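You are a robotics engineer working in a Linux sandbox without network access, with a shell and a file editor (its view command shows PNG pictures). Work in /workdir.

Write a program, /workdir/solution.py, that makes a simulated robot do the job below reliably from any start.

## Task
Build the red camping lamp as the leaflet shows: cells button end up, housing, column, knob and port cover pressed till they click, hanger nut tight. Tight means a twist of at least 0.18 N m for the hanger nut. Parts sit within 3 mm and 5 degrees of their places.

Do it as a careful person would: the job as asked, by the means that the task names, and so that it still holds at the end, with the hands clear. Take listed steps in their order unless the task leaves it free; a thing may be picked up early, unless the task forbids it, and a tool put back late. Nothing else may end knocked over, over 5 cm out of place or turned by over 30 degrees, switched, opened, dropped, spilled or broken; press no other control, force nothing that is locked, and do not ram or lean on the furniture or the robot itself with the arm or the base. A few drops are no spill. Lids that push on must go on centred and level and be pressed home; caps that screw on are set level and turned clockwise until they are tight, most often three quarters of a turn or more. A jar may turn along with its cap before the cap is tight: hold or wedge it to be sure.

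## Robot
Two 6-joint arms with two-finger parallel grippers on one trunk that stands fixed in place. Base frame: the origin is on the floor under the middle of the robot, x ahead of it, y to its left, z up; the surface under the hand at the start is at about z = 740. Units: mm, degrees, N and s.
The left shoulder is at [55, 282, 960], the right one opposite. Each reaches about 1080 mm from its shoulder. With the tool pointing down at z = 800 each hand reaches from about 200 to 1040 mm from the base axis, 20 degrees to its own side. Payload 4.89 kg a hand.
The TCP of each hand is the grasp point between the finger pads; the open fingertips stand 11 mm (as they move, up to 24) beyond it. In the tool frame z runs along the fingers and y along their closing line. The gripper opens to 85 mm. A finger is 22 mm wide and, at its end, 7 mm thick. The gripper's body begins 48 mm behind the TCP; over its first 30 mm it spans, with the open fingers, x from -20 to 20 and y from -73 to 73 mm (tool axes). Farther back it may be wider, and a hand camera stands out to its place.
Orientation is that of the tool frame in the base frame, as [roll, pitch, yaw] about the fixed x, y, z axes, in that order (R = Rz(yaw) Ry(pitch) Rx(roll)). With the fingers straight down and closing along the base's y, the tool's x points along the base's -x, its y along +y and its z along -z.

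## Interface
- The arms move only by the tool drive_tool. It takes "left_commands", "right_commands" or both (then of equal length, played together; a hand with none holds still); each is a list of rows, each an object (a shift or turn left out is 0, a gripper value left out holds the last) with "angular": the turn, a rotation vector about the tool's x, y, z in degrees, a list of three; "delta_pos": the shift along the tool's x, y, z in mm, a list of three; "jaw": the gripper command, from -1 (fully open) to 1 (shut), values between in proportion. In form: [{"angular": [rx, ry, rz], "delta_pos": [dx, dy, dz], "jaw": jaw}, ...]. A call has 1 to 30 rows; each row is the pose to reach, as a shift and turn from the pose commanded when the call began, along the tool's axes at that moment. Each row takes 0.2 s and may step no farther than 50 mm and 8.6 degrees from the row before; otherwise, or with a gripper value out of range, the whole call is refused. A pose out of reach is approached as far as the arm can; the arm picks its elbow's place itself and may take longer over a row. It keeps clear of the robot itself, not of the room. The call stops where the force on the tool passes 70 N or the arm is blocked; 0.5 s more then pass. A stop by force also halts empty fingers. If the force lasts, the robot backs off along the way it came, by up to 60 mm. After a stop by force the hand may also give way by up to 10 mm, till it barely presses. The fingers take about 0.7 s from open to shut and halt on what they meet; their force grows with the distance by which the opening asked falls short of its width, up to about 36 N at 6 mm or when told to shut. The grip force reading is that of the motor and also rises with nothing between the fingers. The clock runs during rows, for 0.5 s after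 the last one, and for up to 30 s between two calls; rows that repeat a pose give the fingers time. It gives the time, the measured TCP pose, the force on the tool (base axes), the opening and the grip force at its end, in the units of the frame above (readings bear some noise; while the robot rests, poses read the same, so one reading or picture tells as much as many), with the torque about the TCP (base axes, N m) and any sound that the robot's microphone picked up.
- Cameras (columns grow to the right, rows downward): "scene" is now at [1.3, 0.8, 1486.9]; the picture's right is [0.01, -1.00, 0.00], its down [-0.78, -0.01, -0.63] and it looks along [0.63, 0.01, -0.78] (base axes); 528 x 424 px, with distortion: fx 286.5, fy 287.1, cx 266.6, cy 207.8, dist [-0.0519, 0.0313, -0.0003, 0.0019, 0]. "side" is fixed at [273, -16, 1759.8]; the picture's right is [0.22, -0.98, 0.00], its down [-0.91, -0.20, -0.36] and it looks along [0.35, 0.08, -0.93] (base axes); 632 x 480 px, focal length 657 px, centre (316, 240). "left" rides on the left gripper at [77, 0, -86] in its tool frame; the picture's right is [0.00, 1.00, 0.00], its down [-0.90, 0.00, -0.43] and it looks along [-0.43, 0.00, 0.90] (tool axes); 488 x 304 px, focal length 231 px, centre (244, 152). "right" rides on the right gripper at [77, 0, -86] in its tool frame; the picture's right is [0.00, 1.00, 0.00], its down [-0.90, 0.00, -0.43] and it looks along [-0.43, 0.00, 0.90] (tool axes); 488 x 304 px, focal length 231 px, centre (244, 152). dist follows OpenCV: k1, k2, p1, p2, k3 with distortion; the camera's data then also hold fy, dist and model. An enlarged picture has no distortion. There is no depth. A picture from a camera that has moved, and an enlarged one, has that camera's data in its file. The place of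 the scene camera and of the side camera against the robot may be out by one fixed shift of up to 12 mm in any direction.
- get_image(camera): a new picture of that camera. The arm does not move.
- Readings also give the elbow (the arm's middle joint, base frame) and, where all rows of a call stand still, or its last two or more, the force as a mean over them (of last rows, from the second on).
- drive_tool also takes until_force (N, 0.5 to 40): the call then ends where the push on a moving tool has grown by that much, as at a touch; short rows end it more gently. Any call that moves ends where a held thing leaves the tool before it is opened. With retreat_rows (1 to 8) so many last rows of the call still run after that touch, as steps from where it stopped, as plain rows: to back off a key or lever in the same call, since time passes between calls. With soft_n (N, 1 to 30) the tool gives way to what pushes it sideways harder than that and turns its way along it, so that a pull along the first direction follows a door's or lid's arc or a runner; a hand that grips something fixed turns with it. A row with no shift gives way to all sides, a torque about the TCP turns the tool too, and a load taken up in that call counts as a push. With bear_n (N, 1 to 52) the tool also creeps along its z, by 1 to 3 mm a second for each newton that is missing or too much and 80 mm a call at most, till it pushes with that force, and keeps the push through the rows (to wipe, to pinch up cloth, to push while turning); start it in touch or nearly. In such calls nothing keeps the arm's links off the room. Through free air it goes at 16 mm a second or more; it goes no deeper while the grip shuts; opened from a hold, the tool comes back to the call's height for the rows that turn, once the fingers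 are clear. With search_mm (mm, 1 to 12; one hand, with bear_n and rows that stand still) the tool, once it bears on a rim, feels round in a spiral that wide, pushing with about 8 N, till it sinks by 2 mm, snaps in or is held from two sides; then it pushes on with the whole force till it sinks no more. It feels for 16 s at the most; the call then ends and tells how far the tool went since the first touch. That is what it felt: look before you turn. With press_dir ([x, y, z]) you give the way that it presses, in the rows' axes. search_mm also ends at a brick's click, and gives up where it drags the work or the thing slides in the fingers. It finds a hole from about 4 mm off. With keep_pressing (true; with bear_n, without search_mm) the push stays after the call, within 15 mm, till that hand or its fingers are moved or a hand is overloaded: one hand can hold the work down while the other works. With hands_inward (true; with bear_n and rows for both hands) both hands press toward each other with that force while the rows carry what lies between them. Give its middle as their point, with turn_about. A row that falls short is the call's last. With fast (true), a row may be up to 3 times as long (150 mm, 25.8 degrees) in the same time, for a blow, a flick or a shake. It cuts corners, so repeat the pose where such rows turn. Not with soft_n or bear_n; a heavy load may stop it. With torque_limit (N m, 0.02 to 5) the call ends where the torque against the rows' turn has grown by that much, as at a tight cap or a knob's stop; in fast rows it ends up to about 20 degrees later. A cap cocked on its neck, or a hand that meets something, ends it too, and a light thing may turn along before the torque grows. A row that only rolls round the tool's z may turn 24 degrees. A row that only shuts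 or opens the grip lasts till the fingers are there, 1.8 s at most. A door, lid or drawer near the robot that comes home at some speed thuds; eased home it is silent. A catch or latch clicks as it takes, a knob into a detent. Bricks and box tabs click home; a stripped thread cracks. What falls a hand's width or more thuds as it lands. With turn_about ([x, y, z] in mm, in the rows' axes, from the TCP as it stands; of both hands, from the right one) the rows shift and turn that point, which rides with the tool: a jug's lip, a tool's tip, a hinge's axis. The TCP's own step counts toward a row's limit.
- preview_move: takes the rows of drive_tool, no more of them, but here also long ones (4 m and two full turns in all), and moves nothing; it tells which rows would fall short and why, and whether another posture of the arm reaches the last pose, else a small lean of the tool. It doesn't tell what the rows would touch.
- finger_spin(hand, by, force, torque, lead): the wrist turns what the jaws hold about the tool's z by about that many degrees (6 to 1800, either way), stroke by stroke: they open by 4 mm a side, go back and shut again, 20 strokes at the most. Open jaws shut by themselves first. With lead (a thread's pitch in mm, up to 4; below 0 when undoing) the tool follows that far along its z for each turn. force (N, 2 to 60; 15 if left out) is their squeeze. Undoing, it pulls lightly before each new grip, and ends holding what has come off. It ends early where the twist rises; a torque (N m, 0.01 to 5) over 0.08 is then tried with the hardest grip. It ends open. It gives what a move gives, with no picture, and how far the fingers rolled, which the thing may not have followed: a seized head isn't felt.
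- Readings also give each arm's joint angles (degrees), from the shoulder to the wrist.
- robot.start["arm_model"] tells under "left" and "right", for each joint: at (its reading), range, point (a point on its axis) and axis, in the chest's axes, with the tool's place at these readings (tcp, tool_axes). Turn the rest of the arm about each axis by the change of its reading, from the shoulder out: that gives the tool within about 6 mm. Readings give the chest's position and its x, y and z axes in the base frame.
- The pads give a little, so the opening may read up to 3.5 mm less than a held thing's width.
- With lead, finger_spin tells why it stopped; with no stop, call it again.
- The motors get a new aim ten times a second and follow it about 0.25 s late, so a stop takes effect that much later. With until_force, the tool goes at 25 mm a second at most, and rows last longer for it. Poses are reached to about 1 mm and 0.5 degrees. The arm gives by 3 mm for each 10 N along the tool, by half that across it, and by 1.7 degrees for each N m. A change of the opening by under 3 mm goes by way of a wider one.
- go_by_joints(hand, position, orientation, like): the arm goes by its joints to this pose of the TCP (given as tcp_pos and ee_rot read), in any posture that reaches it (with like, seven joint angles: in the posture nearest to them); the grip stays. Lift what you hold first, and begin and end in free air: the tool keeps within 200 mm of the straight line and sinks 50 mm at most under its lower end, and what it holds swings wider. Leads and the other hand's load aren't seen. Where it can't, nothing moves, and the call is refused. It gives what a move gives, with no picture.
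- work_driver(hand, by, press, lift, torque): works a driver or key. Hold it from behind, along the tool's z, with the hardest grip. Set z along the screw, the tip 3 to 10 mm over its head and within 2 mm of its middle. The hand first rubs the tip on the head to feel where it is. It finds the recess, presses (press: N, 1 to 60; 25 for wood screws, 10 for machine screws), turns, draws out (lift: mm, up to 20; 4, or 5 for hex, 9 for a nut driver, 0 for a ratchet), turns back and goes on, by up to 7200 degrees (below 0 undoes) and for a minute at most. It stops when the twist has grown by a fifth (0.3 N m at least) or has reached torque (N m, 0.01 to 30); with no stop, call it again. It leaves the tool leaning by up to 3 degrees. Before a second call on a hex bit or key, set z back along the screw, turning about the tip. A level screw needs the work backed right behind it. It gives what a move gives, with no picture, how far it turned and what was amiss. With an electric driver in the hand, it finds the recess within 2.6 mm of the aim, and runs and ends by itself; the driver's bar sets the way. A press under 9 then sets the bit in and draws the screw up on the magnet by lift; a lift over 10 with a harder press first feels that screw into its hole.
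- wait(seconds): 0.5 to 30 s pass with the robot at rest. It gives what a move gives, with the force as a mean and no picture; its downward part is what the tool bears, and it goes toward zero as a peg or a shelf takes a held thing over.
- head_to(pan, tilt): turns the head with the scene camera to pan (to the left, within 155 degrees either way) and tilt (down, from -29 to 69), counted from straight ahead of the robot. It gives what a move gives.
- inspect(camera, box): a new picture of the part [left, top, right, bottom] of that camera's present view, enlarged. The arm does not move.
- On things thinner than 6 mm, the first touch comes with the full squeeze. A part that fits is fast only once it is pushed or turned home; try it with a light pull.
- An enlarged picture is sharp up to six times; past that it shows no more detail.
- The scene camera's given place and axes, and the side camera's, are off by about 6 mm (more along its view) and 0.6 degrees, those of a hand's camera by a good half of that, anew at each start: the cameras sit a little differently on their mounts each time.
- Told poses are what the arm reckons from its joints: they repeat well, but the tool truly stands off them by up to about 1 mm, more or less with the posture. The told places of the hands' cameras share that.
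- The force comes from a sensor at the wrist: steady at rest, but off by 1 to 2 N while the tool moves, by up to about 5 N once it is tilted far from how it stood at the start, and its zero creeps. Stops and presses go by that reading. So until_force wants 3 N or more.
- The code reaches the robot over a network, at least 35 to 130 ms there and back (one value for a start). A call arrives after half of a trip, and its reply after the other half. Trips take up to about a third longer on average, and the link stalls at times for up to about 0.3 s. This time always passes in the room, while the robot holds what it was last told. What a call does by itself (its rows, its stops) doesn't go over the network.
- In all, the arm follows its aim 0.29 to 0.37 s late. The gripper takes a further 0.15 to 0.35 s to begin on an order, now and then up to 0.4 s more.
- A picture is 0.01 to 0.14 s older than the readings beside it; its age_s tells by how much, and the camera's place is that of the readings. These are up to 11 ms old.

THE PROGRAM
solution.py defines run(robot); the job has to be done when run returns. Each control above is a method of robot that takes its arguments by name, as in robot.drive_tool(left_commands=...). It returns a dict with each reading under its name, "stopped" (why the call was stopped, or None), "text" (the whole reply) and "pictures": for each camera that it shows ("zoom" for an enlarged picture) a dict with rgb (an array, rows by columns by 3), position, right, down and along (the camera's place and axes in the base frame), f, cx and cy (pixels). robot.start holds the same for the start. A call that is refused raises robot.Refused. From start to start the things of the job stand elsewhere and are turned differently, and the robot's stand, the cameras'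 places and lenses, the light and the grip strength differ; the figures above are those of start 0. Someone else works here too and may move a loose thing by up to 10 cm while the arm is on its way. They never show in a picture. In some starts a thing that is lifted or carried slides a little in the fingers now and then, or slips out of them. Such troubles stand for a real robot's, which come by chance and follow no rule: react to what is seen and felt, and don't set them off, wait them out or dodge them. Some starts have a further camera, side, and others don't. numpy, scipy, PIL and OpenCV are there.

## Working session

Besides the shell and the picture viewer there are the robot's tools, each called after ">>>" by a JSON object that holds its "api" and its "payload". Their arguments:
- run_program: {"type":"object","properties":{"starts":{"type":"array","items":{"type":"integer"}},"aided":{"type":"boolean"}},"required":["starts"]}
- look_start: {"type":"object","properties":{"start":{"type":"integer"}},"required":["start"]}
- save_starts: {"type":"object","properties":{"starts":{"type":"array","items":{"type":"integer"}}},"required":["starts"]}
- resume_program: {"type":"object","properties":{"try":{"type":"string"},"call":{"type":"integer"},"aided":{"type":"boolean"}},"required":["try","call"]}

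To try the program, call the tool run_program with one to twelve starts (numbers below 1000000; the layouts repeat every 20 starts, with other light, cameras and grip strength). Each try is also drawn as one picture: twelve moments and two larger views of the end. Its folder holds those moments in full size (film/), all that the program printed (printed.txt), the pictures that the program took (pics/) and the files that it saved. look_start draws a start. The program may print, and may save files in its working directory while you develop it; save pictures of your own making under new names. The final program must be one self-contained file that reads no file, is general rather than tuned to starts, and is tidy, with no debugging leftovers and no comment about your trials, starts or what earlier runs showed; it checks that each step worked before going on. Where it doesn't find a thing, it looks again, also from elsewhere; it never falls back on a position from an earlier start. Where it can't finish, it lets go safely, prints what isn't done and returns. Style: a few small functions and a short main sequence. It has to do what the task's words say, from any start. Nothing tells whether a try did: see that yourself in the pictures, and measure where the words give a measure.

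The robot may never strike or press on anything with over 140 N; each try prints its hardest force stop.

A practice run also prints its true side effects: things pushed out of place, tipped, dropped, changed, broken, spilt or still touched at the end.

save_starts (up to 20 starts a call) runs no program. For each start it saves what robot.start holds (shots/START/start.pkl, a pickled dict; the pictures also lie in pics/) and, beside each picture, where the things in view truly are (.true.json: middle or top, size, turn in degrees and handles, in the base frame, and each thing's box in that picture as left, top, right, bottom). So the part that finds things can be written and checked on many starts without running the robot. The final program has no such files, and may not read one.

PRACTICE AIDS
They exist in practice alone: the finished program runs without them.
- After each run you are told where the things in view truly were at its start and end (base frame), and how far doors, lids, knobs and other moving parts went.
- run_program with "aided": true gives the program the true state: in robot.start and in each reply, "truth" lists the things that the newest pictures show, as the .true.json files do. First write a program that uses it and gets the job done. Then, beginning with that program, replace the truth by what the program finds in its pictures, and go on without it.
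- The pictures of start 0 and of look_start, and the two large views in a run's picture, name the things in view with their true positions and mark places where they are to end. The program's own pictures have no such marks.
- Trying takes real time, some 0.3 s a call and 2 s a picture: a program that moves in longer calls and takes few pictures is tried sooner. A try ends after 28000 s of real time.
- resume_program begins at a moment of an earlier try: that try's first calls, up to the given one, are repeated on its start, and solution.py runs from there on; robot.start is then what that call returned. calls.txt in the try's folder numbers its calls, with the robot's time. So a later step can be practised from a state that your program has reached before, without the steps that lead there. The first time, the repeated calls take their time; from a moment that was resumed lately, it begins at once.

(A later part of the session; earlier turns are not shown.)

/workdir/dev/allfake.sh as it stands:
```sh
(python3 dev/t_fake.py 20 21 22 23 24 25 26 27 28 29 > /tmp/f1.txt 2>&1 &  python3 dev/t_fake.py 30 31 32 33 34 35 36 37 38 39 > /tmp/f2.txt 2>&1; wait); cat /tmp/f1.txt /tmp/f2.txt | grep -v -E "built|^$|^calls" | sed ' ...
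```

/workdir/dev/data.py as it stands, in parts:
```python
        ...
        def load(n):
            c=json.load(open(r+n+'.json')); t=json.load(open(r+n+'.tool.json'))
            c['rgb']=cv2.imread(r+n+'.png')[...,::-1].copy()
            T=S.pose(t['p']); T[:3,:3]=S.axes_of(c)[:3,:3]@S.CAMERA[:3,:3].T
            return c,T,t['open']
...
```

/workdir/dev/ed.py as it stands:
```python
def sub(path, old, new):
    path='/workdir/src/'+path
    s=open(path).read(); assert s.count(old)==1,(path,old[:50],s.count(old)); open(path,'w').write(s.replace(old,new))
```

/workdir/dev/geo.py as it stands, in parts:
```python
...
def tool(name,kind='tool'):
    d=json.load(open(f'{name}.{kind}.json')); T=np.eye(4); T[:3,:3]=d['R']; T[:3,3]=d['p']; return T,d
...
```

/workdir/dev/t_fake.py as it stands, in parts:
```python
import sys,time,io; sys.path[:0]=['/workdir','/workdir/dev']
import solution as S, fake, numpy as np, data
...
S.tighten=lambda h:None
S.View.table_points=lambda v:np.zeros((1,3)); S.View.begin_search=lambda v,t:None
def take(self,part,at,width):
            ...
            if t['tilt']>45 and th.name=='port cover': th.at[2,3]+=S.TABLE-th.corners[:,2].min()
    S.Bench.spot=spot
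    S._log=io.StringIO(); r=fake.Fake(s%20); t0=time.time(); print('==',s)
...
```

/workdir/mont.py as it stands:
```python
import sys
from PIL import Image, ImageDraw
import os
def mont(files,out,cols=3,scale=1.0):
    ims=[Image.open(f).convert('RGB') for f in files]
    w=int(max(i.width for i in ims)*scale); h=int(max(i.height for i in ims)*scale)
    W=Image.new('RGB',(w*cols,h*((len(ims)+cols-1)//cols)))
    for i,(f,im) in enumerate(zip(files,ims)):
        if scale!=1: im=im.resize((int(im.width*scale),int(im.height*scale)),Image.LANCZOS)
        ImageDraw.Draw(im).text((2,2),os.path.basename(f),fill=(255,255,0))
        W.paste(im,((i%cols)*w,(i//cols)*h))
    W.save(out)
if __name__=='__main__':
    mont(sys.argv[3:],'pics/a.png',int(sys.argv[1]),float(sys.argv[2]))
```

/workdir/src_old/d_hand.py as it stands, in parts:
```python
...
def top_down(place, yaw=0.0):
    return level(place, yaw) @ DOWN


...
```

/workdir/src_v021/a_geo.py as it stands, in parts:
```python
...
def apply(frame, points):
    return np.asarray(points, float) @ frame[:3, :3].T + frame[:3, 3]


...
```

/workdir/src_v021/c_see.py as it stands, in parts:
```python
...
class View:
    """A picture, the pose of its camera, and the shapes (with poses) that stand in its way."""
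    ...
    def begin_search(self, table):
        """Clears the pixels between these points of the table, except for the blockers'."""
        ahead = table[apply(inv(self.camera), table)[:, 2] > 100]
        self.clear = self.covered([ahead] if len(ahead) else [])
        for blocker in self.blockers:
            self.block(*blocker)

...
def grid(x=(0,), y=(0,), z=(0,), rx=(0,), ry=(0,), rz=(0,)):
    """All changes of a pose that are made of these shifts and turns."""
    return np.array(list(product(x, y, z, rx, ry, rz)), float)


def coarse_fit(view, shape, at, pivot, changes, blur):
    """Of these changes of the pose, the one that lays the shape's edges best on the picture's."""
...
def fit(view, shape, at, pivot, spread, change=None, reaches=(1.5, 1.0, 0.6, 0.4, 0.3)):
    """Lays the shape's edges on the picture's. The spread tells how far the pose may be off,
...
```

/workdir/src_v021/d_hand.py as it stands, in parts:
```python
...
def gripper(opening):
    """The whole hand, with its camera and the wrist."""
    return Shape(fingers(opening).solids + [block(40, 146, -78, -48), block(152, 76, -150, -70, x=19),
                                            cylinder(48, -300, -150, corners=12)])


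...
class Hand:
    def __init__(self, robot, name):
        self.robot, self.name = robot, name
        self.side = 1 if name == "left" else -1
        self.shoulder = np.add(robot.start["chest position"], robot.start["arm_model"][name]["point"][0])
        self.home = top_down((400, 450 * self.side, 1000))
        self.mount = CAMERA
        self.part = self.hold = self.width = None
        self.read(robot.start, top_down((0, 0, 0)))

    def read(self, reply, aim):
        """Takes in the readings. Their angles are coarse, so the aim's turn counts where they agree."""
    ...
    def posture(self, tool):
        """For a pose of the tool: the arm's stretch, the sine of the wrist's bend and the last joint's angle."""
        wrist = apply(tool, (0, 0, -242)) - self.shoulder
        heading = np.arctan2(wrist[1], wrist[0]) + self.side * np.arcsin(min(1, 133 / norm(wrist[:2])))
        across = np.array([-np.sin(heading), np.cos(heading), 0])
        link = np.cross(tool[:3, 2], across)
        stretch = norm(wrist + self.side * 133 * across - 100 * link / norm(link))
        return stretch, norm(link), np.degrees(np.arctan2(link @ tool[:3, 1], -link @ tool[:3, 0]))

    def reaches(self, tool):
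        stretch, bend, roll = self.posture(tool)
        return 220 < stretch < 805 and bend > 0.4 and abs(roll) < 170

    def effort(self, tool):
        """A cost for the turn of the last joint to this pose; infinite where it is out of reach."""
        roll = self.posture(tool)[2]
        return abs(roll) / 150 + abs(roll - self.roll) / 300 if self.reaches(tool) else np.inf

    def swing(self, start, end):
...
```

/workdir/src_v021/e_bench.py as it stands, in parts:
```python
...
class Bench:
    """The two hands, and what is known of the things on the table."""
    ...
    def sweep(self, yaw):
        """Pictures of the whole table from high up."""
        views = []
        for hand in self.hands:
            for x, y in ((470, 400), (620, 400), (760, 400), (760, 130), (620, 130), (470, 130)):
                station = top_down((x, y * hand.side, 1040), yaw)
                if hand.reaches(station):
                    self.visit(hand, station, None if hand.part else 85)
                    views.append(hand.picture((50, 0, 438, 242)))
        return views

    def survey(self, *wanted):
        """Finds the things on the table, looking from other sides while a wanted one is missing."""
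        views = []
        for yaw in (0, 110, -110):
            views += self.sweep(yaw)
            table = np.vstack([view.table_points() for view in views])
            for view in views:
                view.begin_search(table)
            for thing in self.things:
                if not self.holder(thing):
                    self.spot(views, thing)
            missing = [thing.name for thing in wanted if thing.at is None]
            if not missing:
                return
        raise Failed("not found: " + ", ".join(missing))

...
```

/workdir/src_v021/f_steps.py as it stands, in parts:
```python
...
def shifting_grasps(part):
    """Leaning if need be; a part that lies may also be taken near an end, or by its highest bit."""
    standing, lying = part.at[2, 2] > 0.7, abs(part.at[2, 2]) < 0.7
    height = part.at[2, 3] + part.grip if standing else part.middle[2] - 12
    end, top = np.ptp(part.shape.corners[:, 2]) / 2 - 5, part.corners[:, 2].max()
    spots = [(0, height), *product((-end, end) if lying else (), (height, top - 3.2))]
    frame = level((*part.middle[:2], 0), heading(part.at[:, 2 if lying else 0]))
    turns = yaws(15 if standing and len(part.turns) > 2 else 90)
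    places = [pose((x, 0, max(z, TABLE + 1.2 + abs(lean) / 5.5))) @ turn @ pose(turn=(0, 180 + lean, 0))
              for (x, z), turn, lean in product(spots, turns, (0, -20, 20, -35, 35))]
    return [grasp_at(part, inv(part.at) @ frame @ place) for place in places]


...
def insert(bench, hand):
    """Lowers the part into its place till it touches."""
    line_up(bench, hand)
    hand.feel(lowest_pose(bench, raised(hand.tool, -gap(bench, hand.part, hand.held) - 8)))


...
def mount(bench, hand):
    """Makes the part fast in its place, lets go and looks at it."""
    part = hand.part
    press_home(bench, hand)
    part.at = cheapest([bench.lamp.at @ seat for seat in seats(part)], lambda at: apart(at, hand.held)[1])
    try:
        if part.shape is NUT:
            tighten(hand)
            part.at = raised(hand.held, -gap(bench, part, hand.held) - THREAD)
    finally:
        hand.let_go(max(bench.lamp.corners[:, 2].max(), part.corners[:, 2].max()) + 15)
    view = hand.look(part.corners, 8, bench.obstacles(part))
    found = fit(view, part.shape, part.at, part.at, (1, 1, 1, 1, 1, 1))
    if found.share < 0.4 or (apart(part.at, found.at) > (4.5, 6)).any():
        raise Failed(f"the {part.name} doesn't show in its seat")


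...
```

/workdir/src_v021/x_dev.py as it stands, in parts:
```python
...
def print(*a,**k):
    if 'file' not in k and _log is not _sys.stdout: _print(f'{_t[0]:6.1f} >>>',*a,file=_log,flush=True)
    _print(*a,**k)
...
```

View /workdir/pics/a.png

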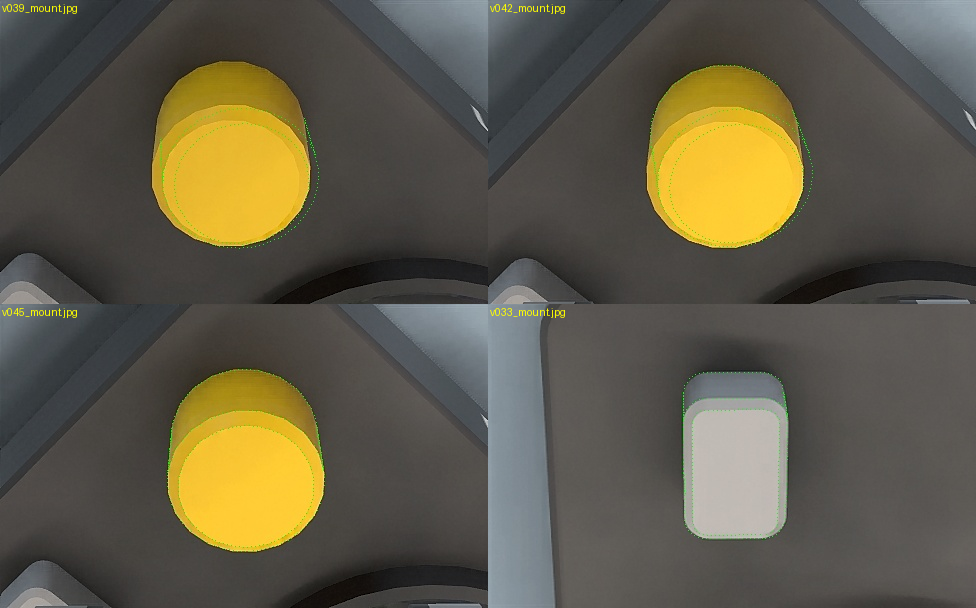

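```bash
cd /workdir && cat > /tmp/e.py <<'EOF'
import sys; sys.path.insert(0,'/workdir/dev')
from ed import sub
sub('d_hand.py','''        self.home = top_down((400, 450 * self.side, 1000))
''','''        self.home = top_down((400, 430 * self.side, 1000))
        self.edge = -565  # of the table on the right, where a wall stands; the survey measures it
''')
sub('d_hand.py','''        """For a pose of the tool: the arm's stretch, the sine of the wrist's bend and the last joint's angle."""''',
'''        """For a pose of the tool: the forearm's end, the sine of the wrist's bend and the last joint's angle."""''')
sub('d_hand.py','''        stretch = norm(wrist + self.side * 133 * across - 100 * link / norm(link))
        return stretch, norm(link), np.degrees(np.arctan2(link @ tool[:3, 1], -link @ tool[:3, 0]))
''','''        forearm = self.shoulder + wrist + self.side * 133 * across - 100 * link / norm(link)
        return forearm, norm(link), np.degrees(np.arctan2(link @ tool[:3, 1], -link @ tool[:3, 0]))
''')
sub('d_hand.py','''        stretch, bend, roll = self.posture(tool)
        return 220 < stretch < 805 and bend > 0.4 and abs(roll) < 170
''','''        forearm, bend, roll = self.posture(tool)
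        rightmost = min(forearm[1] - 40, apply(tool, gripper(85).corners)[:, 1].min())
        return 220 < norm(forearm - self.shoulder) < 805 and bend > 0.4 and abs(roll) < 170 and rightmost > self.edge
''')
sub('e_bench.py','((470, 400), (620, 400), (760, 400), (760, 130), (620, 130), (470, 130))','((470, 385), (620, 385), (760, 385), (760, 130), (620, 130), (470, 130))')
sub('e_bench.py','''            for view in views:
                view.begin_search(table)
''','''            for hand in self.hands:
                hand.edge = min(hand.edge, np.percentile(table[:, 1], 0.5))
            for view in views:
                view.begin_search(table)
''')
sub('f_steps.py','(0, -20, 20, -35, 35))]','(0, -10, 10, -20, 20, -35, 35))]')
sub('f_steps.py','''    found = fit(view, part.shape, part.at, part.at, (1, 1, 1, 1, 1, 1))
''','''    change = coarse_fit(view, part.shape, part.at, part.at, grid(*[np.arange(-3.5, 3.6, 0.7)] * 2), 0.5)
    found = fit(view, part.shape, part.at, part.at, (1.5, 1.5, 1, 1, 1, 1), change)
''')
EOF
python3 /tmp/e.py && ./mk.sh && python3 - <<'EOF'
import re
s=open('/workdir/dev/t_fake.py').read()
s=s.replace("S.View.table_points=lambda v:np.zeros((1,3));","EDGE=[-565]; S.View.table_points=lambda v:np.array([[0,EDGE[0],0.]]);")
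s=s.replace("    S.Bench.spot=spot","    S.Bench.spot=spot; EDGE[0]={1:-616,4:-615,6:-615,2:-660,3:-660,7:-660,12:-660}.get(s%20,-565)")
open('/workdir/dev/t_fake.py','w').write(s)
EOF
time bash dev/allfake.sh
```

```text
== 20| nut right set_down w 28.1 d 7.9 lean 20 cost 1.8
 21
 22| port cover right set_down w 18.0 d 7.6 lean 20 cost 1.9
 23
 24| ring right set_down w 36.0 d 8.8 lean 10 cost -0.9
 25| board right set_down w 30.0 d 5.1 lean 20 cost 6.2| diffuser right set_down w 51.9 d 22.6 lean 10 cost -0.6
 26
 27|Mishap: the right hand finds no free way.|Mishap: the right hand finds no free way.|Mishap: the right hand finds no free way.|Mishap: the right hand finds no free way.|Mishap: the right hand finds no free way.|Not mounted: first cell, second cell, board, port cover, knob, housing, column, ring, cone, diffuser, hood, nu|Mishap: the right hand finds no free way.|Mishap: the right hand finds no free way.
 28| board left set_down w 30.0 d 4.2 lean 20 cost 5.2
 29| diffuser right set_down w 51.9 d 22.6 lean 10 cost -0.8
 30| diffuser right set_down w 52.0 d 23.1 lean 10 cost -0.8
 31
 32
 33| board left set_down w 30.0 d 4.2 lean 20 cost 5.8| port cover left hand_over w 11.8 d 7.0 lean 0 cost 0.9
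 34| board left hand_over w 30.0 d 4.1 lean 0 cost 6.0| port cover right hand_over w 4.4 d 6.5 lean 0 cost 1.0
 35| hood right set_down w 57.9 d 6.0 lean 10 cost -0.2
 36| board left set_down w 14.0 d 3.6 lean 10 cost 4.1| port cover left set_down w 12.0 d 7.4 lean 10 cost 1.3| ring right set_down w 36.0 d 8.7 lean 10 cost 0.6| diffuser right set_down w 51.9 d 22.6 lean 10 cost -0.9
 37| ring right set_down w 36.0 d 8.7 lean 10 cost -0.6
 38| second cell left set_down w 18.3 d 16.3 lean 0 cost -0.1| housing left set_down w 57.9 d 23.0 lean 0 cost -1.2
 39|
real	1m39.477s
user	3m2.520s
sys	0m1.534s
```

```bash
cd /workdir && cat > /tmp/e.py <<'EOF'
import sys; sys.path.insert(0,'/workdir/dev')
from ed import sub
sub('d_hand.py','''        rightmost = min(forearm[1] - 40, apply(tool, gripper(85).corners)[:, 1].min())
        return 220 < norm(forearm - self.shoulder) < 805 and bend > 0.4 and abs(roll) < 170 and rightmost > self.edge
''','''        return 220 < norm(forearm - self.shoulder) < 805 and bend > 0.4 and abs(roll) < 170
''')
sub('d_hand.py','''        """A cost for the turn of the last joint to this pose; infinite where it is out of reach."""
        roll = self.posture(tool)[2]
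        return abs(roll) / 150 + abs(roll - self.roll) / 300 if self.reaches(tool) else np.inf
''','''        """A cost for the turn of the last joint to this pose; infinite out of reach or near the wall."""
        forearm, _, roll = self.posture(tool)
        rightmost = min(forearm[1] - 40, apply(tool, gripper(85).corners)[:, 1].min())
        if rightmost < self.edge or not self.reaches(tool):
            return np.inf
        return abs(roll) / 150 + abs(roll - self.roll) / 300
''')
EOF
python3 /tmp/e.py && ./mk.sh && python3 dev/t_fake.py 27 25 | cut -c1-150; python3 - <<'EOF'
import pickle
for k in range(20):
    s=pickle.load(open(f'/workdir/shots/{k}/start.pkl','rb')); print(k,s['right_tcp_pos'],s['left_tcp_pos'])
EOF
```

```text
== 27
The lamp is built.

calls 183 t 294 cpu 6
== 25
The lamp is built.
  70.9   plan board right set_down w 30.0 d 5.1 lean 20 cost 6.2 at [762.  -5. 746.]
 258.4   plan diffuser right set_down w 51.9 d 22.6 lean 10 cost -0.6 at [ 645. -455.  777.]
calls 208 t 349 cpu 11
0 [597.6, -242.5, 1066.3] [573.4, 266.3, 1042.2]
1 [620.8, -318.4, 1042.6] [534.1, 170.8, 1005.5]
2 [573.7, -261.5, 1001.6] [524.4, 198.8, 1089.1]
3 [607.0, -420.2, 1026.4] [623.8, 180.1, 993.5]
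4 [557.9, -395.3, 1024.0] [627.6, 136.1, 1045.2]
5 [399.6, -393.3, 1075.2] [553.7, 87.2, 1081.4]
6 [515.2, -221.4, 1083.1] [574.4, 202.9, 1079.5]
7 [604.8, -502.7, 1012.5] [560.1, 22.4, 1090.1]
8 [697.8, -336.0, 1002.2] [696.9, 290.4, 1033.3]
9 [518.7, -212.8, 1077.8] [682.2, 256.2, 1040.3]
10 [606.8, -316.3, 1021.1] [627.4, 113.1, 1018.4]
11 [688.1, -393.2, 1028.1] [646.6, 241.4, 1017.2]
12 [549.4, -491.1, 1064.6] [560.2, 12.8, 1071.0]
13 [695.6, -348.2, 1035.1] [671.7, 242.7, 1062.7]
14 [663.8, -287.0, 996.8] [587.5, 213.5, 1010.7]
15 [657.6, -339.7, 1021.4] [501.5, 250.2, 1067.1]
16 [577.6, -354.2, 996.5] [595.9, 110.4, 1016.9]
17 [655.0, -387.7, 1019.7] [542.9, 139.2, 1065.5]
18 [530.6, -179.4, 999.9] [571.1, 216.8, 992.1]
19 [528.2, -186.9, 1091.4] [587.5, 215.2, 1070.6]
```

>>> {"api": "run_program", "payload": {"starts": [65,69,70,75,77,64]}}

```text
start 65: the program ran to its end; ended at 832 s after 452 calls; force stops 0; side effects: none; picture: runs/023_start65/film.png
truly, at the start (base frame, mm): lamp base middle [562.0, -237.0, 758.0], turned 154.0 degrees; green cell middle [579.0, 359.0, 773.0], turned -82.0 degrees; green cell middle [673.0, 148.0, 773.0], turned -44.0 degrees; circuit board middle [762.0, -5.0, 744.0], turned 12.0 degrees; cooling ring middle [678.0, -57.0, 746.0], turned 124.0 degrees; reflector cone middle [473.0, 46.0, 749.0], turned 169.0 degrees; white diffuser middle [645.0, -455.0, 777.0], turned 177.0 degrees; red hood middle [566.0, -123.0, 746.0], turned -100.0 degrees; red housing middle [480.0, 386.0, 772.0], turned -146.0 degrees; yellow knob middle [677.0, 41.0, 748.0], turned -114.0 degrees; port cover middle [674.0, -135.0, 748.0], turned 131.0 degrees; light column middle [597.0, 7.0, 799.0], turned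 -57.0 degrees; hanger nut middle [579.0, -405.0, 759.0], turned 112.0 degrees; column stand middle [597.0, 7.0, 748.0], turned -57.0 degrees; cell stand middle [605.0, 245.0, 751.0], turned -90.0 degrees; leaflet middle [909.0, -28.0, 873.0], turned -91.0 degrees
truly, at the end (base frame, mm): lamp base middle [564.0, -236.0, 758.0], turned 154.0 degrees; green cell middle [566.0, -246.0, 779.0], turned -108.0 degrees; green cell middle [589.0, -256.0, 779.0], turned -74.0 degrees; circuit board middle [586.0, -231.0, 778.0], turned -26.0 degrees; cooling ring middle [580.0, -245.0, 832.0], turned 105.0 degrees; reflector cone middle [581.0, -244.0, 848.0], turned 154.0 degrees; white diffuser middle [580.0, -244.0, 863.0], turned -103.0 degrees; red hood middle [580.0, -244.0, 907.0], turned -141.0 degrees; red housing middle [580.0, -244.0, 799.0], turned -171.0 degrees; yellow knob middle [537.0, -201.0, 774.0], turned -155.0 degrees; port cover middle [519.0, -237.0, 768.0], turned 154.0 degrees; light column middle [580.0, -244.0, 870.0], turned -68.0 degrees; hanger nut middle [580.0, -244.0, 932.0], turned -101.0 degrees; cell stand middle [605.0, 245.0, 751.0], turned -90.0 degrees
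Mishap: the board slipped out.
Mishap: stopped in row 3 (right hand): the held thing left the tool; the commanded pose is now the measured one.
Mishap: the diffuser is not where it was.
The lamp is built.

start 69: the program ran to its end; ended at 655 s after 369 calls; force stops 0; side effects: none; picture: runs/023_start69/film.png
truly, at the start (base frame, mm): lamp base middle [575.0, 32.0, 758.0], turned -142.0 degrees; green cell middle [656.0, 270.0, 773.0], turned -10.0 degrees; green cell middle [682.0, 159.0, 773.0], turned -94.0 degrees; circuit board middle [793.0, 346.0, 744.0], turned -109.0 degrees; cooling ring middle [544.0, -329.0, 746.0], turned -146.0 degrees; reflector cone middle [412.0, -108.0, 749.0], turned 87.0 degrees; white diffuser middle [627.0, -449.0, 777.0], turned 71.0 degrees; red hood middle [712.0, -268.0, 746.0], turned -176.0 degrees; red housing middle [448.0, 186.0, 772.0], turned -49.0 degrees; yellow knob middle [682.0, 80.0, 748.0], turned 115.0 degrees; port cover middle [751.0, -20.0, 748.0], turned 176.0 degrees; light column middle [607.0, -118.0, 799.0], turned -119.0 degrees; hanger nut middle [844.0, -287.0, 759.0], turned -77.0 degrees; column stand middle [607.0, -118.0, 748.0], turned -119.0 degrees; cell stand middle [605.0, 245.0, 751.0], turned -90.0 degrees
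truly, at the end (base frame, mm): lamp base middle [580.0, 34.0, 758.0], turned -139.0 degrees; green cell middle [589.0, 32.0, 779.0], turned 30.0 degrees; green cell middle [608.0, 48.0, 779.0], turned -98.0 degrees; circuit board middle [584.0, 57.0, 778.0], turned 41.0 degrees; cooling ring middle [594.0, 45.0, 832.0], turned -104.0 degrees; reflector cone middle [594.0, 45.0, 848.0], turned 98.0 degrees; white diffuser middle [594.0, 45.0, 863.0], turned 172.0 degrees; red hood middle [594.0, 45.0, 907.0], turned -150.0 degrees; red housing middle [593.0, 45.0, 799.0], turned -83.0 degrees; yellow knob middle [536.0, 23.0, 774.0], turned 141.0 degrees; port cover middle [562.0, -8.0, 768.0], turned -140.0 degrees; light column middle [593.0, 45.0, 870.0], turned -107.0 degrees; hanger nut middle [593.0, 45.0, 932.0], turned 101.0 degrees; cell stand middle [605.0, 245.0, 751.0], turned -90.0 degrees
The lamp is built.

start 70: the program ran to its end; ended at 675 s after 370 calls; force stops 0; side effects: none; picture: runs/023_start70/film.png
truly, at the start (base frame, mm): lamp base middle [624.0, -7.0, 758.0], turned -86.0 degrees; green cell middle [674.0, 389.0, 773.0], turned -179.0 degrees; green cell middle [734.0, 127.0, 773.0], turned -121.0 degrees; circuit board middle [724.0, 5.0, 744.0], turned 1.0 degrees; cooling ring middle [566.0, -381.0, 746.0], turned 120.0 degrees; reflector cone middle [720.0, -102.0, 749.0], turned -95.0 degrees; white diffuser middle [688.0, -446.0, 777.0], turned -86.0 degrees; red hood middle [705.0, -196.0, 746.0], turned 133.0 degrees; red housing middle [529.0, 284.0, 772.0], turned -101.0 degrees; yellow knob middle [530.0, 84.0, 748.0], turned 67.0 degrees; port cover middle [534.0, 166.0, 748.0],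 turned 81.0 degrees; light column middle [517.0, -139.0, 799.0], turned -75.0 degrees; hanger nut middle [804.0, -329.0, 759.0], turned -25.0 degrees; cell stand middle [605.0, 245.0, 751.0], turned -90.0 degrees; column stand middle [517.0, -139.0, 748.0], turned -75.0 degrees; leaflet middle [885.0, 71.0, 873.0], turned -87.0 degrees
truly, at the end (base frame, mm): lamp base middle [626.0, -4.0, 758.0], turned -88.0 degrees; green cell middle [633.0, 1.0, 779.0], turned 80.0 degrees; green cell middle [631.0, 26.0, 779.0], turned -133.0 degrees; circuit board middle [610.0, 13.0, 778.0], turned 92.0 degrees; cooling ring middle [626.0, 13.0, 832.0], turned 153.0 degrees; reflector cone middle [626.0, 14.0, 848.0], turned -134.0 degrees; white diffuser middle [626.0, 14.0, 863.0], turned 7.0 degrees; red hood middle [625.0, 13.0, 907.0], turned 150.0 degrees; red housing middle [625.0, 13.0, 799.0], turned -129.0 degrees; yellow knob middle [607.0, -45.0, 774.0], turned 145.0 degrees; port cover middle [647.0, -44.0, 768.0], turned 93.0 degrees; light column middle [625.0, 13.0, 870.0], turned -73.0 degrees; hanger nut middle [625.0, 13.0, 932.0], turned 137.0 degrees; cell stand middle [605.0, 245.0, 751.0], turned -90.0 degrees; column stand middle [517.0, -139.0, 748.0], turned -75.0 degrees
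The lamp is built.

start 75: the program ran to its end; ended at 720 s after 393 calls; force stops 0; side effects: none; picture: runs/023_start75/film.png
truly, at the start (base frame, mm): lamp base middle [631.0, 52.0, 758.0], turned 66.0 degrees; green cell middle [864.0, 327.0, 773.0], turned -89.0 degrees; green cell middle [662.0, 196.0, 773.0], turned -168.0 degrees; circuit board middle [478.0, 2.0, 744.0], turned 114.0 degrees; cooling ring middle [763.0, -28.0, 746.0], turned 113.0 degrees; reflector cone middle [504.0, -233.0, 749.0], turned -58.0 degrees; white diffuser middle [584.0, -338.0, 777.0], turned 140.0 degrees; red hood middle [729.0, -417.0, 746.0], turned -167.0 degrees; red housing middle [578.0, 431.0, 772.0], turned 176.0 degrees; yellow knob middle [686.0, 309.0, 748.0], turned 56.0 degrees; port cover middle [756.0, -82.0, 748.0], turned -108.0 degrees; light column middle [646.0, -162.0, 799.0], turned -87.0 degrees; hanger nut middle [593.0, -95.0, 759.0], turned -136.0 degrees; cell stand middle [605.0, 245.0, 751.0], turned -90.0 degrees; column stand middle [646.0, -162.0, 748.0], turned -87.0 degrees
truly, at the end (base frame, mm): lamp base middle [634.0, 52.0, 758.0], turned 68.0 degrees; green cell middle [625.0, 50.0, 779.0], turned -37.0 degrees; green cell middle [616.0, 27.0, 779.0], turned -176.0 degrees; circuit board middle [640.0, 30.0, 778.0], turned -112.0 degrees; cooling ring middle [627.0, 35.0, 832.0], turned 127.0 degrees; reflector cone middle [627.0, 36.0, 848.0], turned -35.0 degrees; white diffuser middle [627.0, 36.0, 863.0], turned 179.0 degrees; red hood middle [626.0, 35.0, 907.0], turned -128.0 degrees; red housing middle [627.0, 36.0, 799.0], turned 139.0 degrees; yellow knob middle [667.0, 82.0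, 774.0], turned 80.0 degrees; port cover middle [630.0, 97.0, 768.0], turned -112.0 degrees; light column middle [627.0, 36.0, 870.0], turned -75.0 degrees; hanger nut middle [627.0, 36.0, 932.0], turned -47.0 degrees; cell stand middle [605.0, 245.0, 751.0], turned -90.0 degrees; column stand middle [646.0, -162.0, 748.0], turned -87.0 degrees
Mishap: the hood slipped out.
Mishap: stopped in row 2 (right hand): the held thing left the tool; the commanded pose is now the measured one.
The lamp is built.

start 77: the program ran to its end; ended at 679 s after 377 calls; force stops 0; side effects: none; picture: runs/023_start77/film.png
truly, at the start (base frame, mm): lamp base middle [525.0, -21.0, 758.0], turned -53.0 degrees; green cell middle [543.0, 370.0, 773.0], turned -170.0 degrees; green cell middle [573.0, 111.0, 773.0], turned 41.0 degrees; circuit board middle [508.0, 108.0, 744.0], turned -12.0 degrees; cooling ring middle [749.0, -431.0, 746.0], turned 37.0 degrees; reflector cone middle [518.0, -292.0, 749.0], turned 137.0 degrees; white diffuser middle [572.0, -386.0, 777.0], turned 174.0 degrees; red hood middle [702.0, -26.0, 746.0], turned 45.0 degrees; red housing middle [744.0, 270.0, 772.0], turned 134.0 degrees; yellow knob middle [681.0, 99.0, 748.0], turned -172.0 degrees; port cover middle [710.0, 59.0, 748.0], turned 167.0 degrees; light column middle [581.0, -147.0, 799.0], turned -98.0 degrees; hanger nut middle [644.0, -255.0, 759.0], turned 154.0 degrees; cell stand middle [655.0, 245.0, 751.0], turned -90.0 degrees; column stand middle [581.0, -147.0, 748.0], turned -98.0 degrees; leaflet middle [940.0, 61.0, 873.0], turned -93.0 degrees
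truly, at the end (base frame, mm): lamp base middle [526.0, -19.0, 758.0], turned -55.0 degrees; green cell middle [529.0, -10.0, 779.0], turned 119.0 degrees; green cell middle [515.0, 10.0, 779.0], turned 32.0 degrees; circuit board middle [504.0, -12.0, 778.0], turned 125.0 degrees; cooling ring middle [517.0, -4.0, 832.0], turned 69.0 degrees; reflector cone middle [516.0, -4.0, 848.0], turned 173.0 degrees; white diffuser middle [516.0, -4.0, 863.0], turned -151.0 degrees; red hood middle [515.0, -5.0, 907.0], turned 49.0 degrees; red housing middle [516.0, -4.0, 799.0], turned 79.0 degrees; yellow knob middle [533.0, -63.0, 774.0], turned 133.0 degrees; port cover middle [566.0, -40.0, 768.0], turned 125.0 degrees; light column middle [516.0, -4.0, 870.0], turned -78.0 degrees; hanger nut middle [516.0, -4.0, 932.0], turned -28.0 degrees; cell stand middle [655.0, 245.0, 751.0], turned -90.0 degrees; column stand middle [581.0, -147.0, 748.0], turned -98.0 degrees
The lamp is built.

start 64: the program ran to its end; ended at 563 s after 315 calls; force stops 0; side effects: none; picture: runs/023_start64/film.png
truly, at the start (base frame, mm): lamp base middle [651.0, -8.0, 758.0], turned -85.0 degrees; green cell middle [665.0, 170.0, 773.0], turned 95.0 degrees; green cell middle [767.0, 76.0, 773.0], turned 27.0 degrees; circuit board middle [482.0, 269.0, 744.0], turned 122.0 degrees; cooling ring middle [591.0, -498.0, 746.0], turned 155.0 degrees; reflector cone middle [697.0, -386.0, 749.0], turned 10.0 degrees; white diffuser middle [564.0, -224.0, 777.0], turned 56.0 degrees; red hood middle [688.0, -285.0, 746.0], turned 143.0 degrees; red housing middle [678.0, 266.0, 772.0], turned 5.0 degrees; yellow knob middle [572.0, -63.0, 748.0], turned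 -147.0 degrees; port cover middle [505.0, 27.0, 748.0], turned 6.0 degrees; light column middle [474.0, -81.0, 799.0], turned -97.0 degrees; hanger nut middle [465.0, -405.0, 759.0], turned -9.0 degrees; cell stand middle [605.0, 195.0, 751.0], turned -90.0 degrees; column stand middle [474.0, -81.0, 748.0], turned -97.0 degrees; leaflet middle [908.0, 0.0, 873.0], turned -87.0 degrees
truly, at the end (base frame, mm): lamp base middle [650.0, -8.0, 758.0], turned -85.0 degrees; green cell middle [657.0, -2.0, 779.0], turned 25.0 degrees; green cell middle [654.0, 23.0, 779.0], turned 17.0 degrees; circuit board middle [635.0, 8.0, 778.0], turned 95.0 degrees; cooling ring middle [591.0, -498.0, 746.0], turned 155.0 degrees; reflector cone middle [697.0, -386.0, 749.0], turned 10.0 degrees; white diffuser middle [564.0, -224.0, 777.0], turned 56.0 degrees; red hood middle [688.0, -285.0, 746.0], turned 143.0 degrees; red housing middle [678.0, 266.0, 772.0], turned 5.0 degrees; yellow knob middle [634.0, -50.0, 774.0], turned -171.0 degrees; port cover middle [674.0, -46.0, 768.0], turned 95.0 degrees; light column middle [474.0, -81.0, 799.0], turned -97.0 degrees; hanger nut middle [465.0, -405.0, 759.0], turned -9.0 degrees; cell stand middle [605.0, 195.0, 751.0], turned -90.0 degrees; column stand middle [474.0, -81.0, 748.0], turned -97.0 degrees
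Mishap: the left camera doesn't see its fingers.
Mishap: the fingers missed the port cover.
Mishap: the housing is not where it was.
Mishap: the housing is not where it was.
Mishap: the housing is not where it was.
Mishap: the housing is not where it was.
Mishap: the housing is not where it was.
Not mounted: housing, column, ring, cone, diffuser, hood, nut
```

```bash
cd /workdir && cp -r src src_v023; grep -E "fit|recognise|>>>|plan|survey" runs/023_start64/log.txt | cut -c1-190; ls runs/023_start64/*.jpg | tr '\n' ' '
```

```text
   2.9    fit calibrate change [-0.85  4.31  5.88] [-0.  -0.   0.2] share 0.44 -32
   2.9 >>> Mishap: the left camera doesn't see its fingers.
   4.6    fit calibrate change [-3.46  1.08  3.99] [-0.   0.1 -0. ] share 0.54 23
   7.0    fit calibrate change [ 1.   -1.42 -5.76] [ 0.  -0.2 -0. ] share 0.85 192
  36.8   survey leafl[907   0] base[650 -10] stand[605 195] colum[475 -83] diffu[ 565 -224] housi[678 266] cell[767  75] cell[665 170] hood[ 688 -286] board[481 267]! nut[ 465 -406] ring[ 59
  52.6    recognise base [651.28  -8.38 740.19] [  0.  -0. -85.] off [1.  2.1 0.2] 0.87 475
  52.6   plan first cell left None w 18.3 d 16.3 lean 0 cost -0.0 at [767.  75. 772.]
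  63.7    recognise first cell [766.33  75.29 744.27] [0. 0. 0.] off [-0.8 -0.   4.3] 0.85 205
  73.6    fit check_lamp change [-0.27  0.    2.81] [-0. -0. -0.] share 0.62 147
  75.1    fit check_hold change [-0.74 -0.11  0.74] [-0.4  0.5  0.1] share 0.88 202
  75.1    fit check_hold change [-0.96 -0.    1.28] [-0.5  0.4  0.4] share 0.87 200
  75.1    fit check_lamp change [-0.02  0.02  0.1 ] [-0.  0.  0.] share 0.81 337
  86.0    fit mount change [-1.15  0.59  0.81] [0.2 0.6 0.1] share 0.9 203
  86.0   plan second cell left None w 18.3 d 16.3 lean 0 cost -0.4 at [665. 170. 772.]
  89.0    recognise second cell [664.72 169.32 744.75] [0. 0. 0.] off [-0.8 -0.6  4.8] 0.9 233
 100.0    fit check_lamp change [-0.   -0.01 -0.08] [-0. -0.  0.] share 0.94 588
 101.5    fit check_hold change [-0.82  0.49  0.84] [0.2 0.5 0.1] share 0.86 191
 101.5    fit check_hold change [-0.9   0.93  1.25] [0.3 0.5 0.5] share 0.82 170
 101.5    fit check_lamp change [0.   0.   0.03] [-0. -0.  0.] share 0.91 474
 112.4    fit mount change [0.35 0.81 1.3 ] [0.5 0.1 0.1] share 0.93 204
 112.4   plan board left hand_over w 30.0 d 4.1 lean 0 cost 1.4 at [481. 267. 746.]
 118.8    recognise board [457.63 253.06 746.16] [-76.4  41.7 -46.3] off [-48.  -27.5   5.3] 0.86 309
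 118.8   plan board left hand_over w 30.0 d 9.4 lean 0 cost -0.3 at [481. 268. 751.]
 123.7    recognise board [457.78 252.88 746.49] [-76.4  41.7 -46.3] off [ 0.1 -0.2  0.3] 0.88 313
 136.3    fit check_hold change [-0.27 -0.56  1.2 ] [-0.3  0.2  0.4] share 0.76 224
 136.3    fit check_hold change [ 0.07 -0.65  1.85] [0.3 1.  0.2] share 0.8 257
 140.6    fit hand_over change [ 2.04 -2.12 -8.3 ] [-0.2 -0.5 -0.1] share 0.7 260
 155.9    fit check_lamp change [ 0.04 -0.01 -0.11] [-0.  0.  0.] share 0.75 520
 157.6    fit check_hold change [-0.95 -0.23  0.91] [-0.   0.4  0. ] share 0.77 353
 157.6    fit check_hold change [-1.96 -0.33  2.93] [-0.2  2.   0.3] share 0.79 377
 157.6    fit check_lamp change [ 0.02 -0.01 -0.08] [-0. -0. -0.] share 0.71 241
 167.9    fit mount change [ 0.04 -0.29  0.47] [-0.2  1.4  0.2] share 0.85 344
 167.9   plan port cover left None w 12.0 d 6.0 lean 0 cost 1.1 at [506.  26. 748.]
 175.9    recognise port cover [504.17  26.64 745.27] [ 0.  -0.   6.6] off [-1.5  1.   5.3] 0.91 193
 186.5 >>> Mishap: the fingers missed the port cover.
 218.5   survey leafl[908  -1] base[650 -10] stand[605 194] colum[475 -83] diffu[ 565 -224] housi[677 265] hood[ 688 -286] nut[ 465 -406] ring[ 591 -499] knob[573 -64] cone[ 699 -389] cover[
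 231.6    recognise base [650.94  -8.62 740.08] [  0.    0.  -84.8] off [1.  1.7 0.1] 0.65 302
 231.6   plan port cover left None w 12.0 d 6.0 lean 0 cost 1.2 at [503.  42. 748.]
 243.3    recognise port cover [503.33  33.17 746.13] [   7.2 -123.9 -123.9] off [ 0.4 -9.2  6.1] 0.75 139
 243.3   plan port cover left hand_over w 11.8 d 7.1 lean 0 cost 0.9 at [502.  41. 746.]
 249.8    recognise port cover [503.52  33.74 746.09] [   7.1 -123.9 -123.9] off [ 0.2  0.6 -0. ] 0.74 145
 267.9    fit check_hold change [2.65 1.19 5.24] [ 2.8 -2.9 -0.2] share 0.62 87
 267.9    fit check_hold change [2.55 0.97 4.95] [-1.9  1.7 -0.5] share 0.89 284
 276.1    fit hand_over change [-3.5  -5.34 -2.43] [ 0.1 -0.   0.1] share 0.48 -28
 290.8    fit check_lamp change [-0.02  0.04 -0.15] [0. 0. 0.] share 0.76 257
 292.3    fit check_hold change [ 0.54  1.09 -1.16] [ 0.3 -1.3  0.2] share 0.9 159
 292.3    fit check_hold change [ 0.52  1.64 -1.84] [ 0.7 -1.4  0.2] share 0.93 173
 292.3    fit check_lamp change [-0.01 -0.01  0.01] [ 0. -0.  0.] share 0.66 104
 302.6    fit mount change [ 0.15 -0.05  1.38] [ 0.3  0.  -0. ] share 0.94 257
 302.6   plan knob right None w 21.0 d 6.5 lean 0 cost 1.0 at [573. -64. 747.]
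 307.7    recognise knob [572.55 -62.62 740.12] [-0.  0.  0.] off [-0.   1.7  0.1] 0.94 227
 318.0    fit check_lamp change [-0.1  -0.06  0.29] [-0.  0.  0.] share 0.63 273
 319.6    fit check_hold change [-0.31 -0.49  1.14] [-0.6  1.  -0. ] share 0.96 236
 319.6    fit check_hold change [-0.44 -0.55  1.31] [-0.7  1.1 -0.1] share 0.96 236
 319.6    fit check_lamp change [ 0.03  0.02 -0.09] [-0. -0. -0.] share 0.64 137
 330.2    fit mount change [-0.61 -0.43  1.49] [-0.3  0.6 -0.1] share 0.94 297
 330.2   plan housing left None w 57.9 d 23.0 lean 0 cost -0.7 at [677. 265. 772.]
 337.9    recognise housing [678.08 265.61 741.4 ] [0. 0. 0.] off [0.7 0.2 1.4] 0.53 21
 337.9 >>> Mishap: the housing is not where it was.
 371.0   survey leafl[909  -1] base[650 -10] stand[604 195] colum[475 -84] diffu[ 565 -224] housi[677 266] hood[ 688 -286] nut[ 465 -406] ring[ 591 -499] cone[ 701 -388] stand[474 -83]
 383.9    recognise base [650.67  -8.51 740.1 ] [ -0.    0.  -84.7] off [0.4 1.1 0.1] 0.66 369
 383.9   plan housing left None w 57.9 d 23.0 lean 0 cost -0.7 at [677. 266. 772.]
 394.1    recognise housing [677.65 265.52 805.07] [-180.    0.   -0.] off [ 0.6 -0.8 65.1] 0.45 -26
 394.1 >>> Mishap: the housing is not where it was.
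 426.1   survey leafl[908  -1] base[650 -10] stand[605 195] colum[475 -84] diffu[ 565 -224] housi[677 265] hood[ 688 -286] nut[ 465 -406] ring[ 591 -499] cone[ 700 -388] stand[473 -82]
 438.9    recognise base [650.89  -8.7  740.08] [ -0.    0.  -84.7] off [0.6 1.4 0.1] 0.66 361
 438.9   plan housing left None w 57.9 d 23.0 lean 0 cost -0.7 at [677. 265. 772.]
 449.0    recognise housing [677.89 265.82 804.89] [-180.   -0.   -0.] off [ 1.1  0.5 64.9] 0.55 25
 449.0 >>> Mishap: the housing is not where it was.
 480.9   survey leafl[908  -1] base[650 -10] stand[605 194] colum[475 -84] diffu[ 565 -224] housi[677 267] hood[ 688 -286] nut[ 465 -406] ring[ 591 -499] cone[ 699 -389] stand[474 -83]
 493.6    recognise base [650.84  -8.84 740.09] [ -0.    0.  -84.6] off [0.6 1.4 0.1] 0.66 372
 493.6   plan housing left None w 57.9 d 23.0 lean 0 cost -0.7 at [677. 267. 772.]
 503.6    recognise housing [677.57 265.73 805.1 ] [-180.   -0.   -0.] off [ 0.6 -1.  65.1] 0.49 -6
 503.6 >>> Mishap: the housing is not where it was.
 535.6   survey leafl[909  -1] base[650 -11] stand[606 195] colum[475 -83] diffu[ 565 -224] housi[677 266] hood[ 688 -286] nut[ 465 -406] ring[ 591 -499] cone[ 699 -389] stand[473 -83]
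 548.3    recognise base [650.94  -8.88 740.23] [ -0.    0.  -84.7] off [0.8 1.8 0.2] 0.68 398
 548.3   plan housing left None w 57.9 d 23.0 lean 0 cost -0.7 at [677. 266. 772.]
 558.7    recognise housing [678.03 265.58 804.93] [180.  -0.  -0.] off [ 1.  -0.3 64.9] 0.52 8
 558.7 >>> Mishap: the housing is not where it was.
 558.7 >>> Not mounted: housing, column, ring, cone, diffuser, hood, nut
runs/023_start64/v001_calibrate.jpg runs/023_start64/v002_calibrate.jpg runs/023_start64/v003_calibrate.jpg runs/023_start64/v004_rec_base.jpg runs/023_start64/v005_rec_cell.jpg runs/023_start64/v006_check_lamp.jpg runs/023_start64/v007_check_hold.jpg runs/023_start64/v008_check_hold.jpg runs/023_start64/v009_check_lamp.jpg runs/023_start64/v010_mount.jpg runs/023_start64/v011_rec_cell.jpg runs/023_start64/v012_check_lamp.jpg runs/023_start64/v013_check_hold.jpg runs/023_start64/v014_check_hold.jpg runs/023_start64/v015_check_lamp.jpg runs/023_start64/v016_mount.jpg runs/023_start64/v017_rec_board.jpg runs/023_start64/v018_rec_board.jpg runs/023_start64/v019_check_hold.jpg runs/023_start64/v020_check_hold.jpg runs/023_start64/v021_hand_over.jpg runs/023_start64/v022_check_lamp.jpg runs/023_start64/v023_check_hold.jpg runs/023_start64/v024_check_hold.jpg runs/023_start64/v025_check_lamp.jpg runs/023_start64/v026_mount.jpg runs/023_start64/v027_rec_cover.jpg runs/023_start64/v028_rec_base.jpg runs/023_start64/v029_rec_cover.jpg runs/023_start64/v030_rec_cover.jpg runs/023_start64/v031_check_hold.jpg runs/023_start64/v032_check_hold.jpg runs/023_start64/v033_hand_over.jpg runs/023_start64/v034_check_lamp.jpg runs/023_start64/v035_check_hold.jpg runs/023_start64/v036_check_hold.jpg runs/023_start64/v037_check_lamp.jpg runs/023_start64/v038_mount.jpg runs/023_start64/v039_rec_knob.jpg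 runs/023_start64/v040_check_lamp.jpg runs/023_start64/v041_check_hold.jpg runs/023_start64/v042_check_hold.jpg runs/023_start64/v043_check_lamp.jpg runs/023_start64/v044_mount.jpg runs/023_start64/v045_rec_housing.jpg runs/023_start64/v046_rec_base.jpg runs/023_start64/v047_rec_housing.jpg runs/023_start64/v048_rec_base.jpg runs/023_start64/v049_rec_housing.jpg runs/023_start64/v050_rec_base.jpg runs/023_start64/v051_rec_housing.jpg runs/023_start64/v052_rec_base.jpg runs/023_start64/v053_rec_housing.jpg 
```

```bash
cd /workdir && python3 mont.py 2 1.3 runs/023_start64/v00[123]_calibrate.jpg runs/023_start64/v045_rec_housing.jpg; grep -h "fit calibrate" runs/02[0-3]_*/log.txt | cut -c1-100; ls runs/023_start64/pics | head
```

```text
   2.6    fit calibrate change [ 0.29  2.83 -5.17] [-0.2 -0.2  0.2] share 0.76 148
   5.5    fit calibrate change [-2.34 -2.72 -4.94] [-0.  -0.1 -0.1] share 0.84 195
   3.1    fit calibrate change [-4.41  2.06  1.6 ] [-0.   0.   0.1] share 0.78 169
   6.0    fit calibrate change [ 2.75 -2.2   1.68] [ 0.1 -0.3  0. ] share 0.87 213
   2.4    fit calibrate change [ 2.06 -2.75  0.62] [ 0.2 -0.1 -0.1] share 0.72 129
   5.6    fit calibrate change [-6.53  0.    3.22] [-0.5 -0.2  0.1] share 0.59 58
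   2.6    fit calibrate change [ 1.74  1.21 -7.  ] [-0.  -0.2  0.1] share 0.81 170
   5.7    fit calibrate change [ 3.8   2.28 -6.22] [ 0.  -0.   0.1] share 0.87 204
   3.2    fit calibrate change [ 3.27  0.2  -4.71] [ 0.1 -0.1  0.2] share 0.81 170
   5.8    fit calibrate change [1.29 1.78 2.52] [ 0.3  0.1 -0.3] share 0.89 230
   3.0    fit calibrate change [-1.96 -0.77  2.54] [-0.2 -0.4 -0. ] share 0.81 189
   5.5    fit calibrate change [ 0.1  -0.27  5.17] [ 0.1 -0.3  0.2] share 0.93 253
   3.4    fit calibrate change [-3.96 -1.05  0.13] [-0.3 -0.1  0. ] share 0.73 138
   5.5    fit calibrate change [-3.09 -1.05  7.6 ] [-0.2 -0.   0.1] share 0.91 242
   3.0    fit calibrate change [ 0.17  2.56 -3.87] [-0.3  0.1  0.2] share 0.82 183
   5.8    fit calibrate change [-1.76 -1.64  5.49] [ 0.  -0.2  0.1] share 0.9 248
   3.1    fit calibrate change [-2.72  0.3   2.25] [-0.2  0.1  0.3] share 0.83 200
   5.8    fit calibrate change [-6.04 -1.45  1.34] [ 0.1 -0.   0.1] share 0.79 177
   2.6    fit calibrate change [ 2.55  1.75 -4.02] [-0.2 -0.2 -0.1] share 0.82 182
   5.6    fit calibrate change [ 0.48 -0.17  3.26] [-0.3 -0.2  0.2] share 0.94 259
   2.9    fit calibrate change [-0.85  4.31  5.88] [-0.  -0.   0.2] share 0.44 -32
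   4.6    fit calibrate change [-3.46  1.08  3.99] [-0.   0.1 -0. ] share 0.54 23
   7.0    fit calibrate change [ 1.   -1.42 -5.76] [ 0.  -0.2 -0. ] share 0.85 192
   3.3    fit calibrate change [ 0.3  -0.09 -6.13] [-0.1 -0.1  0.4] share 0.84 190
   5.4    fit calibrate change [ 0.51 -3.35  1.71] [-0.1 -0.1  0. ] share 0.81 187
   2.7    fit calibrate change [-0.5  -4.57  2.32] [ 0.3 -0.2 -0.3] share 0.87 223
   5.3    fit calibrate change [-1.24 -1.96  0.93] [ 0.  -0.2 -0.2] share 0.85 209
   3.0    fit calibrate change [-0.11 -1.34  0.01] [ 0.1 -0.  -0.1] share 0.84 200
   5.5    fit calibrate change [-0.02  2.56 -0.58] [ 0.2 -0.1  0.1] share 0.88 223
   2.8    fit calibrate change [-1.29 -2.09 -4.05] [ 0.  -0.  -0.3] share 0.84 193
   5.5    fit calibrate change [-3.34 -2.17 -0.1 ] [-0.1  0.1 -0.3] share 0.82 193
   3.1    fit calibrate change [ 0.57 -2.95  2.09] [-0.3 -0.1 -0.2] share 0.85 208
   5.6    fit calibrate change [-5.56 -4.61  5.22] [ 0.  -0.2 -0.1] share 0.86 216
000_left.json
000_left.png
000_right.json
000_right.png
000_scene.json
000_scene.png
000_side.json
000_side.png
002_zoom.json
002_zoom.png
```

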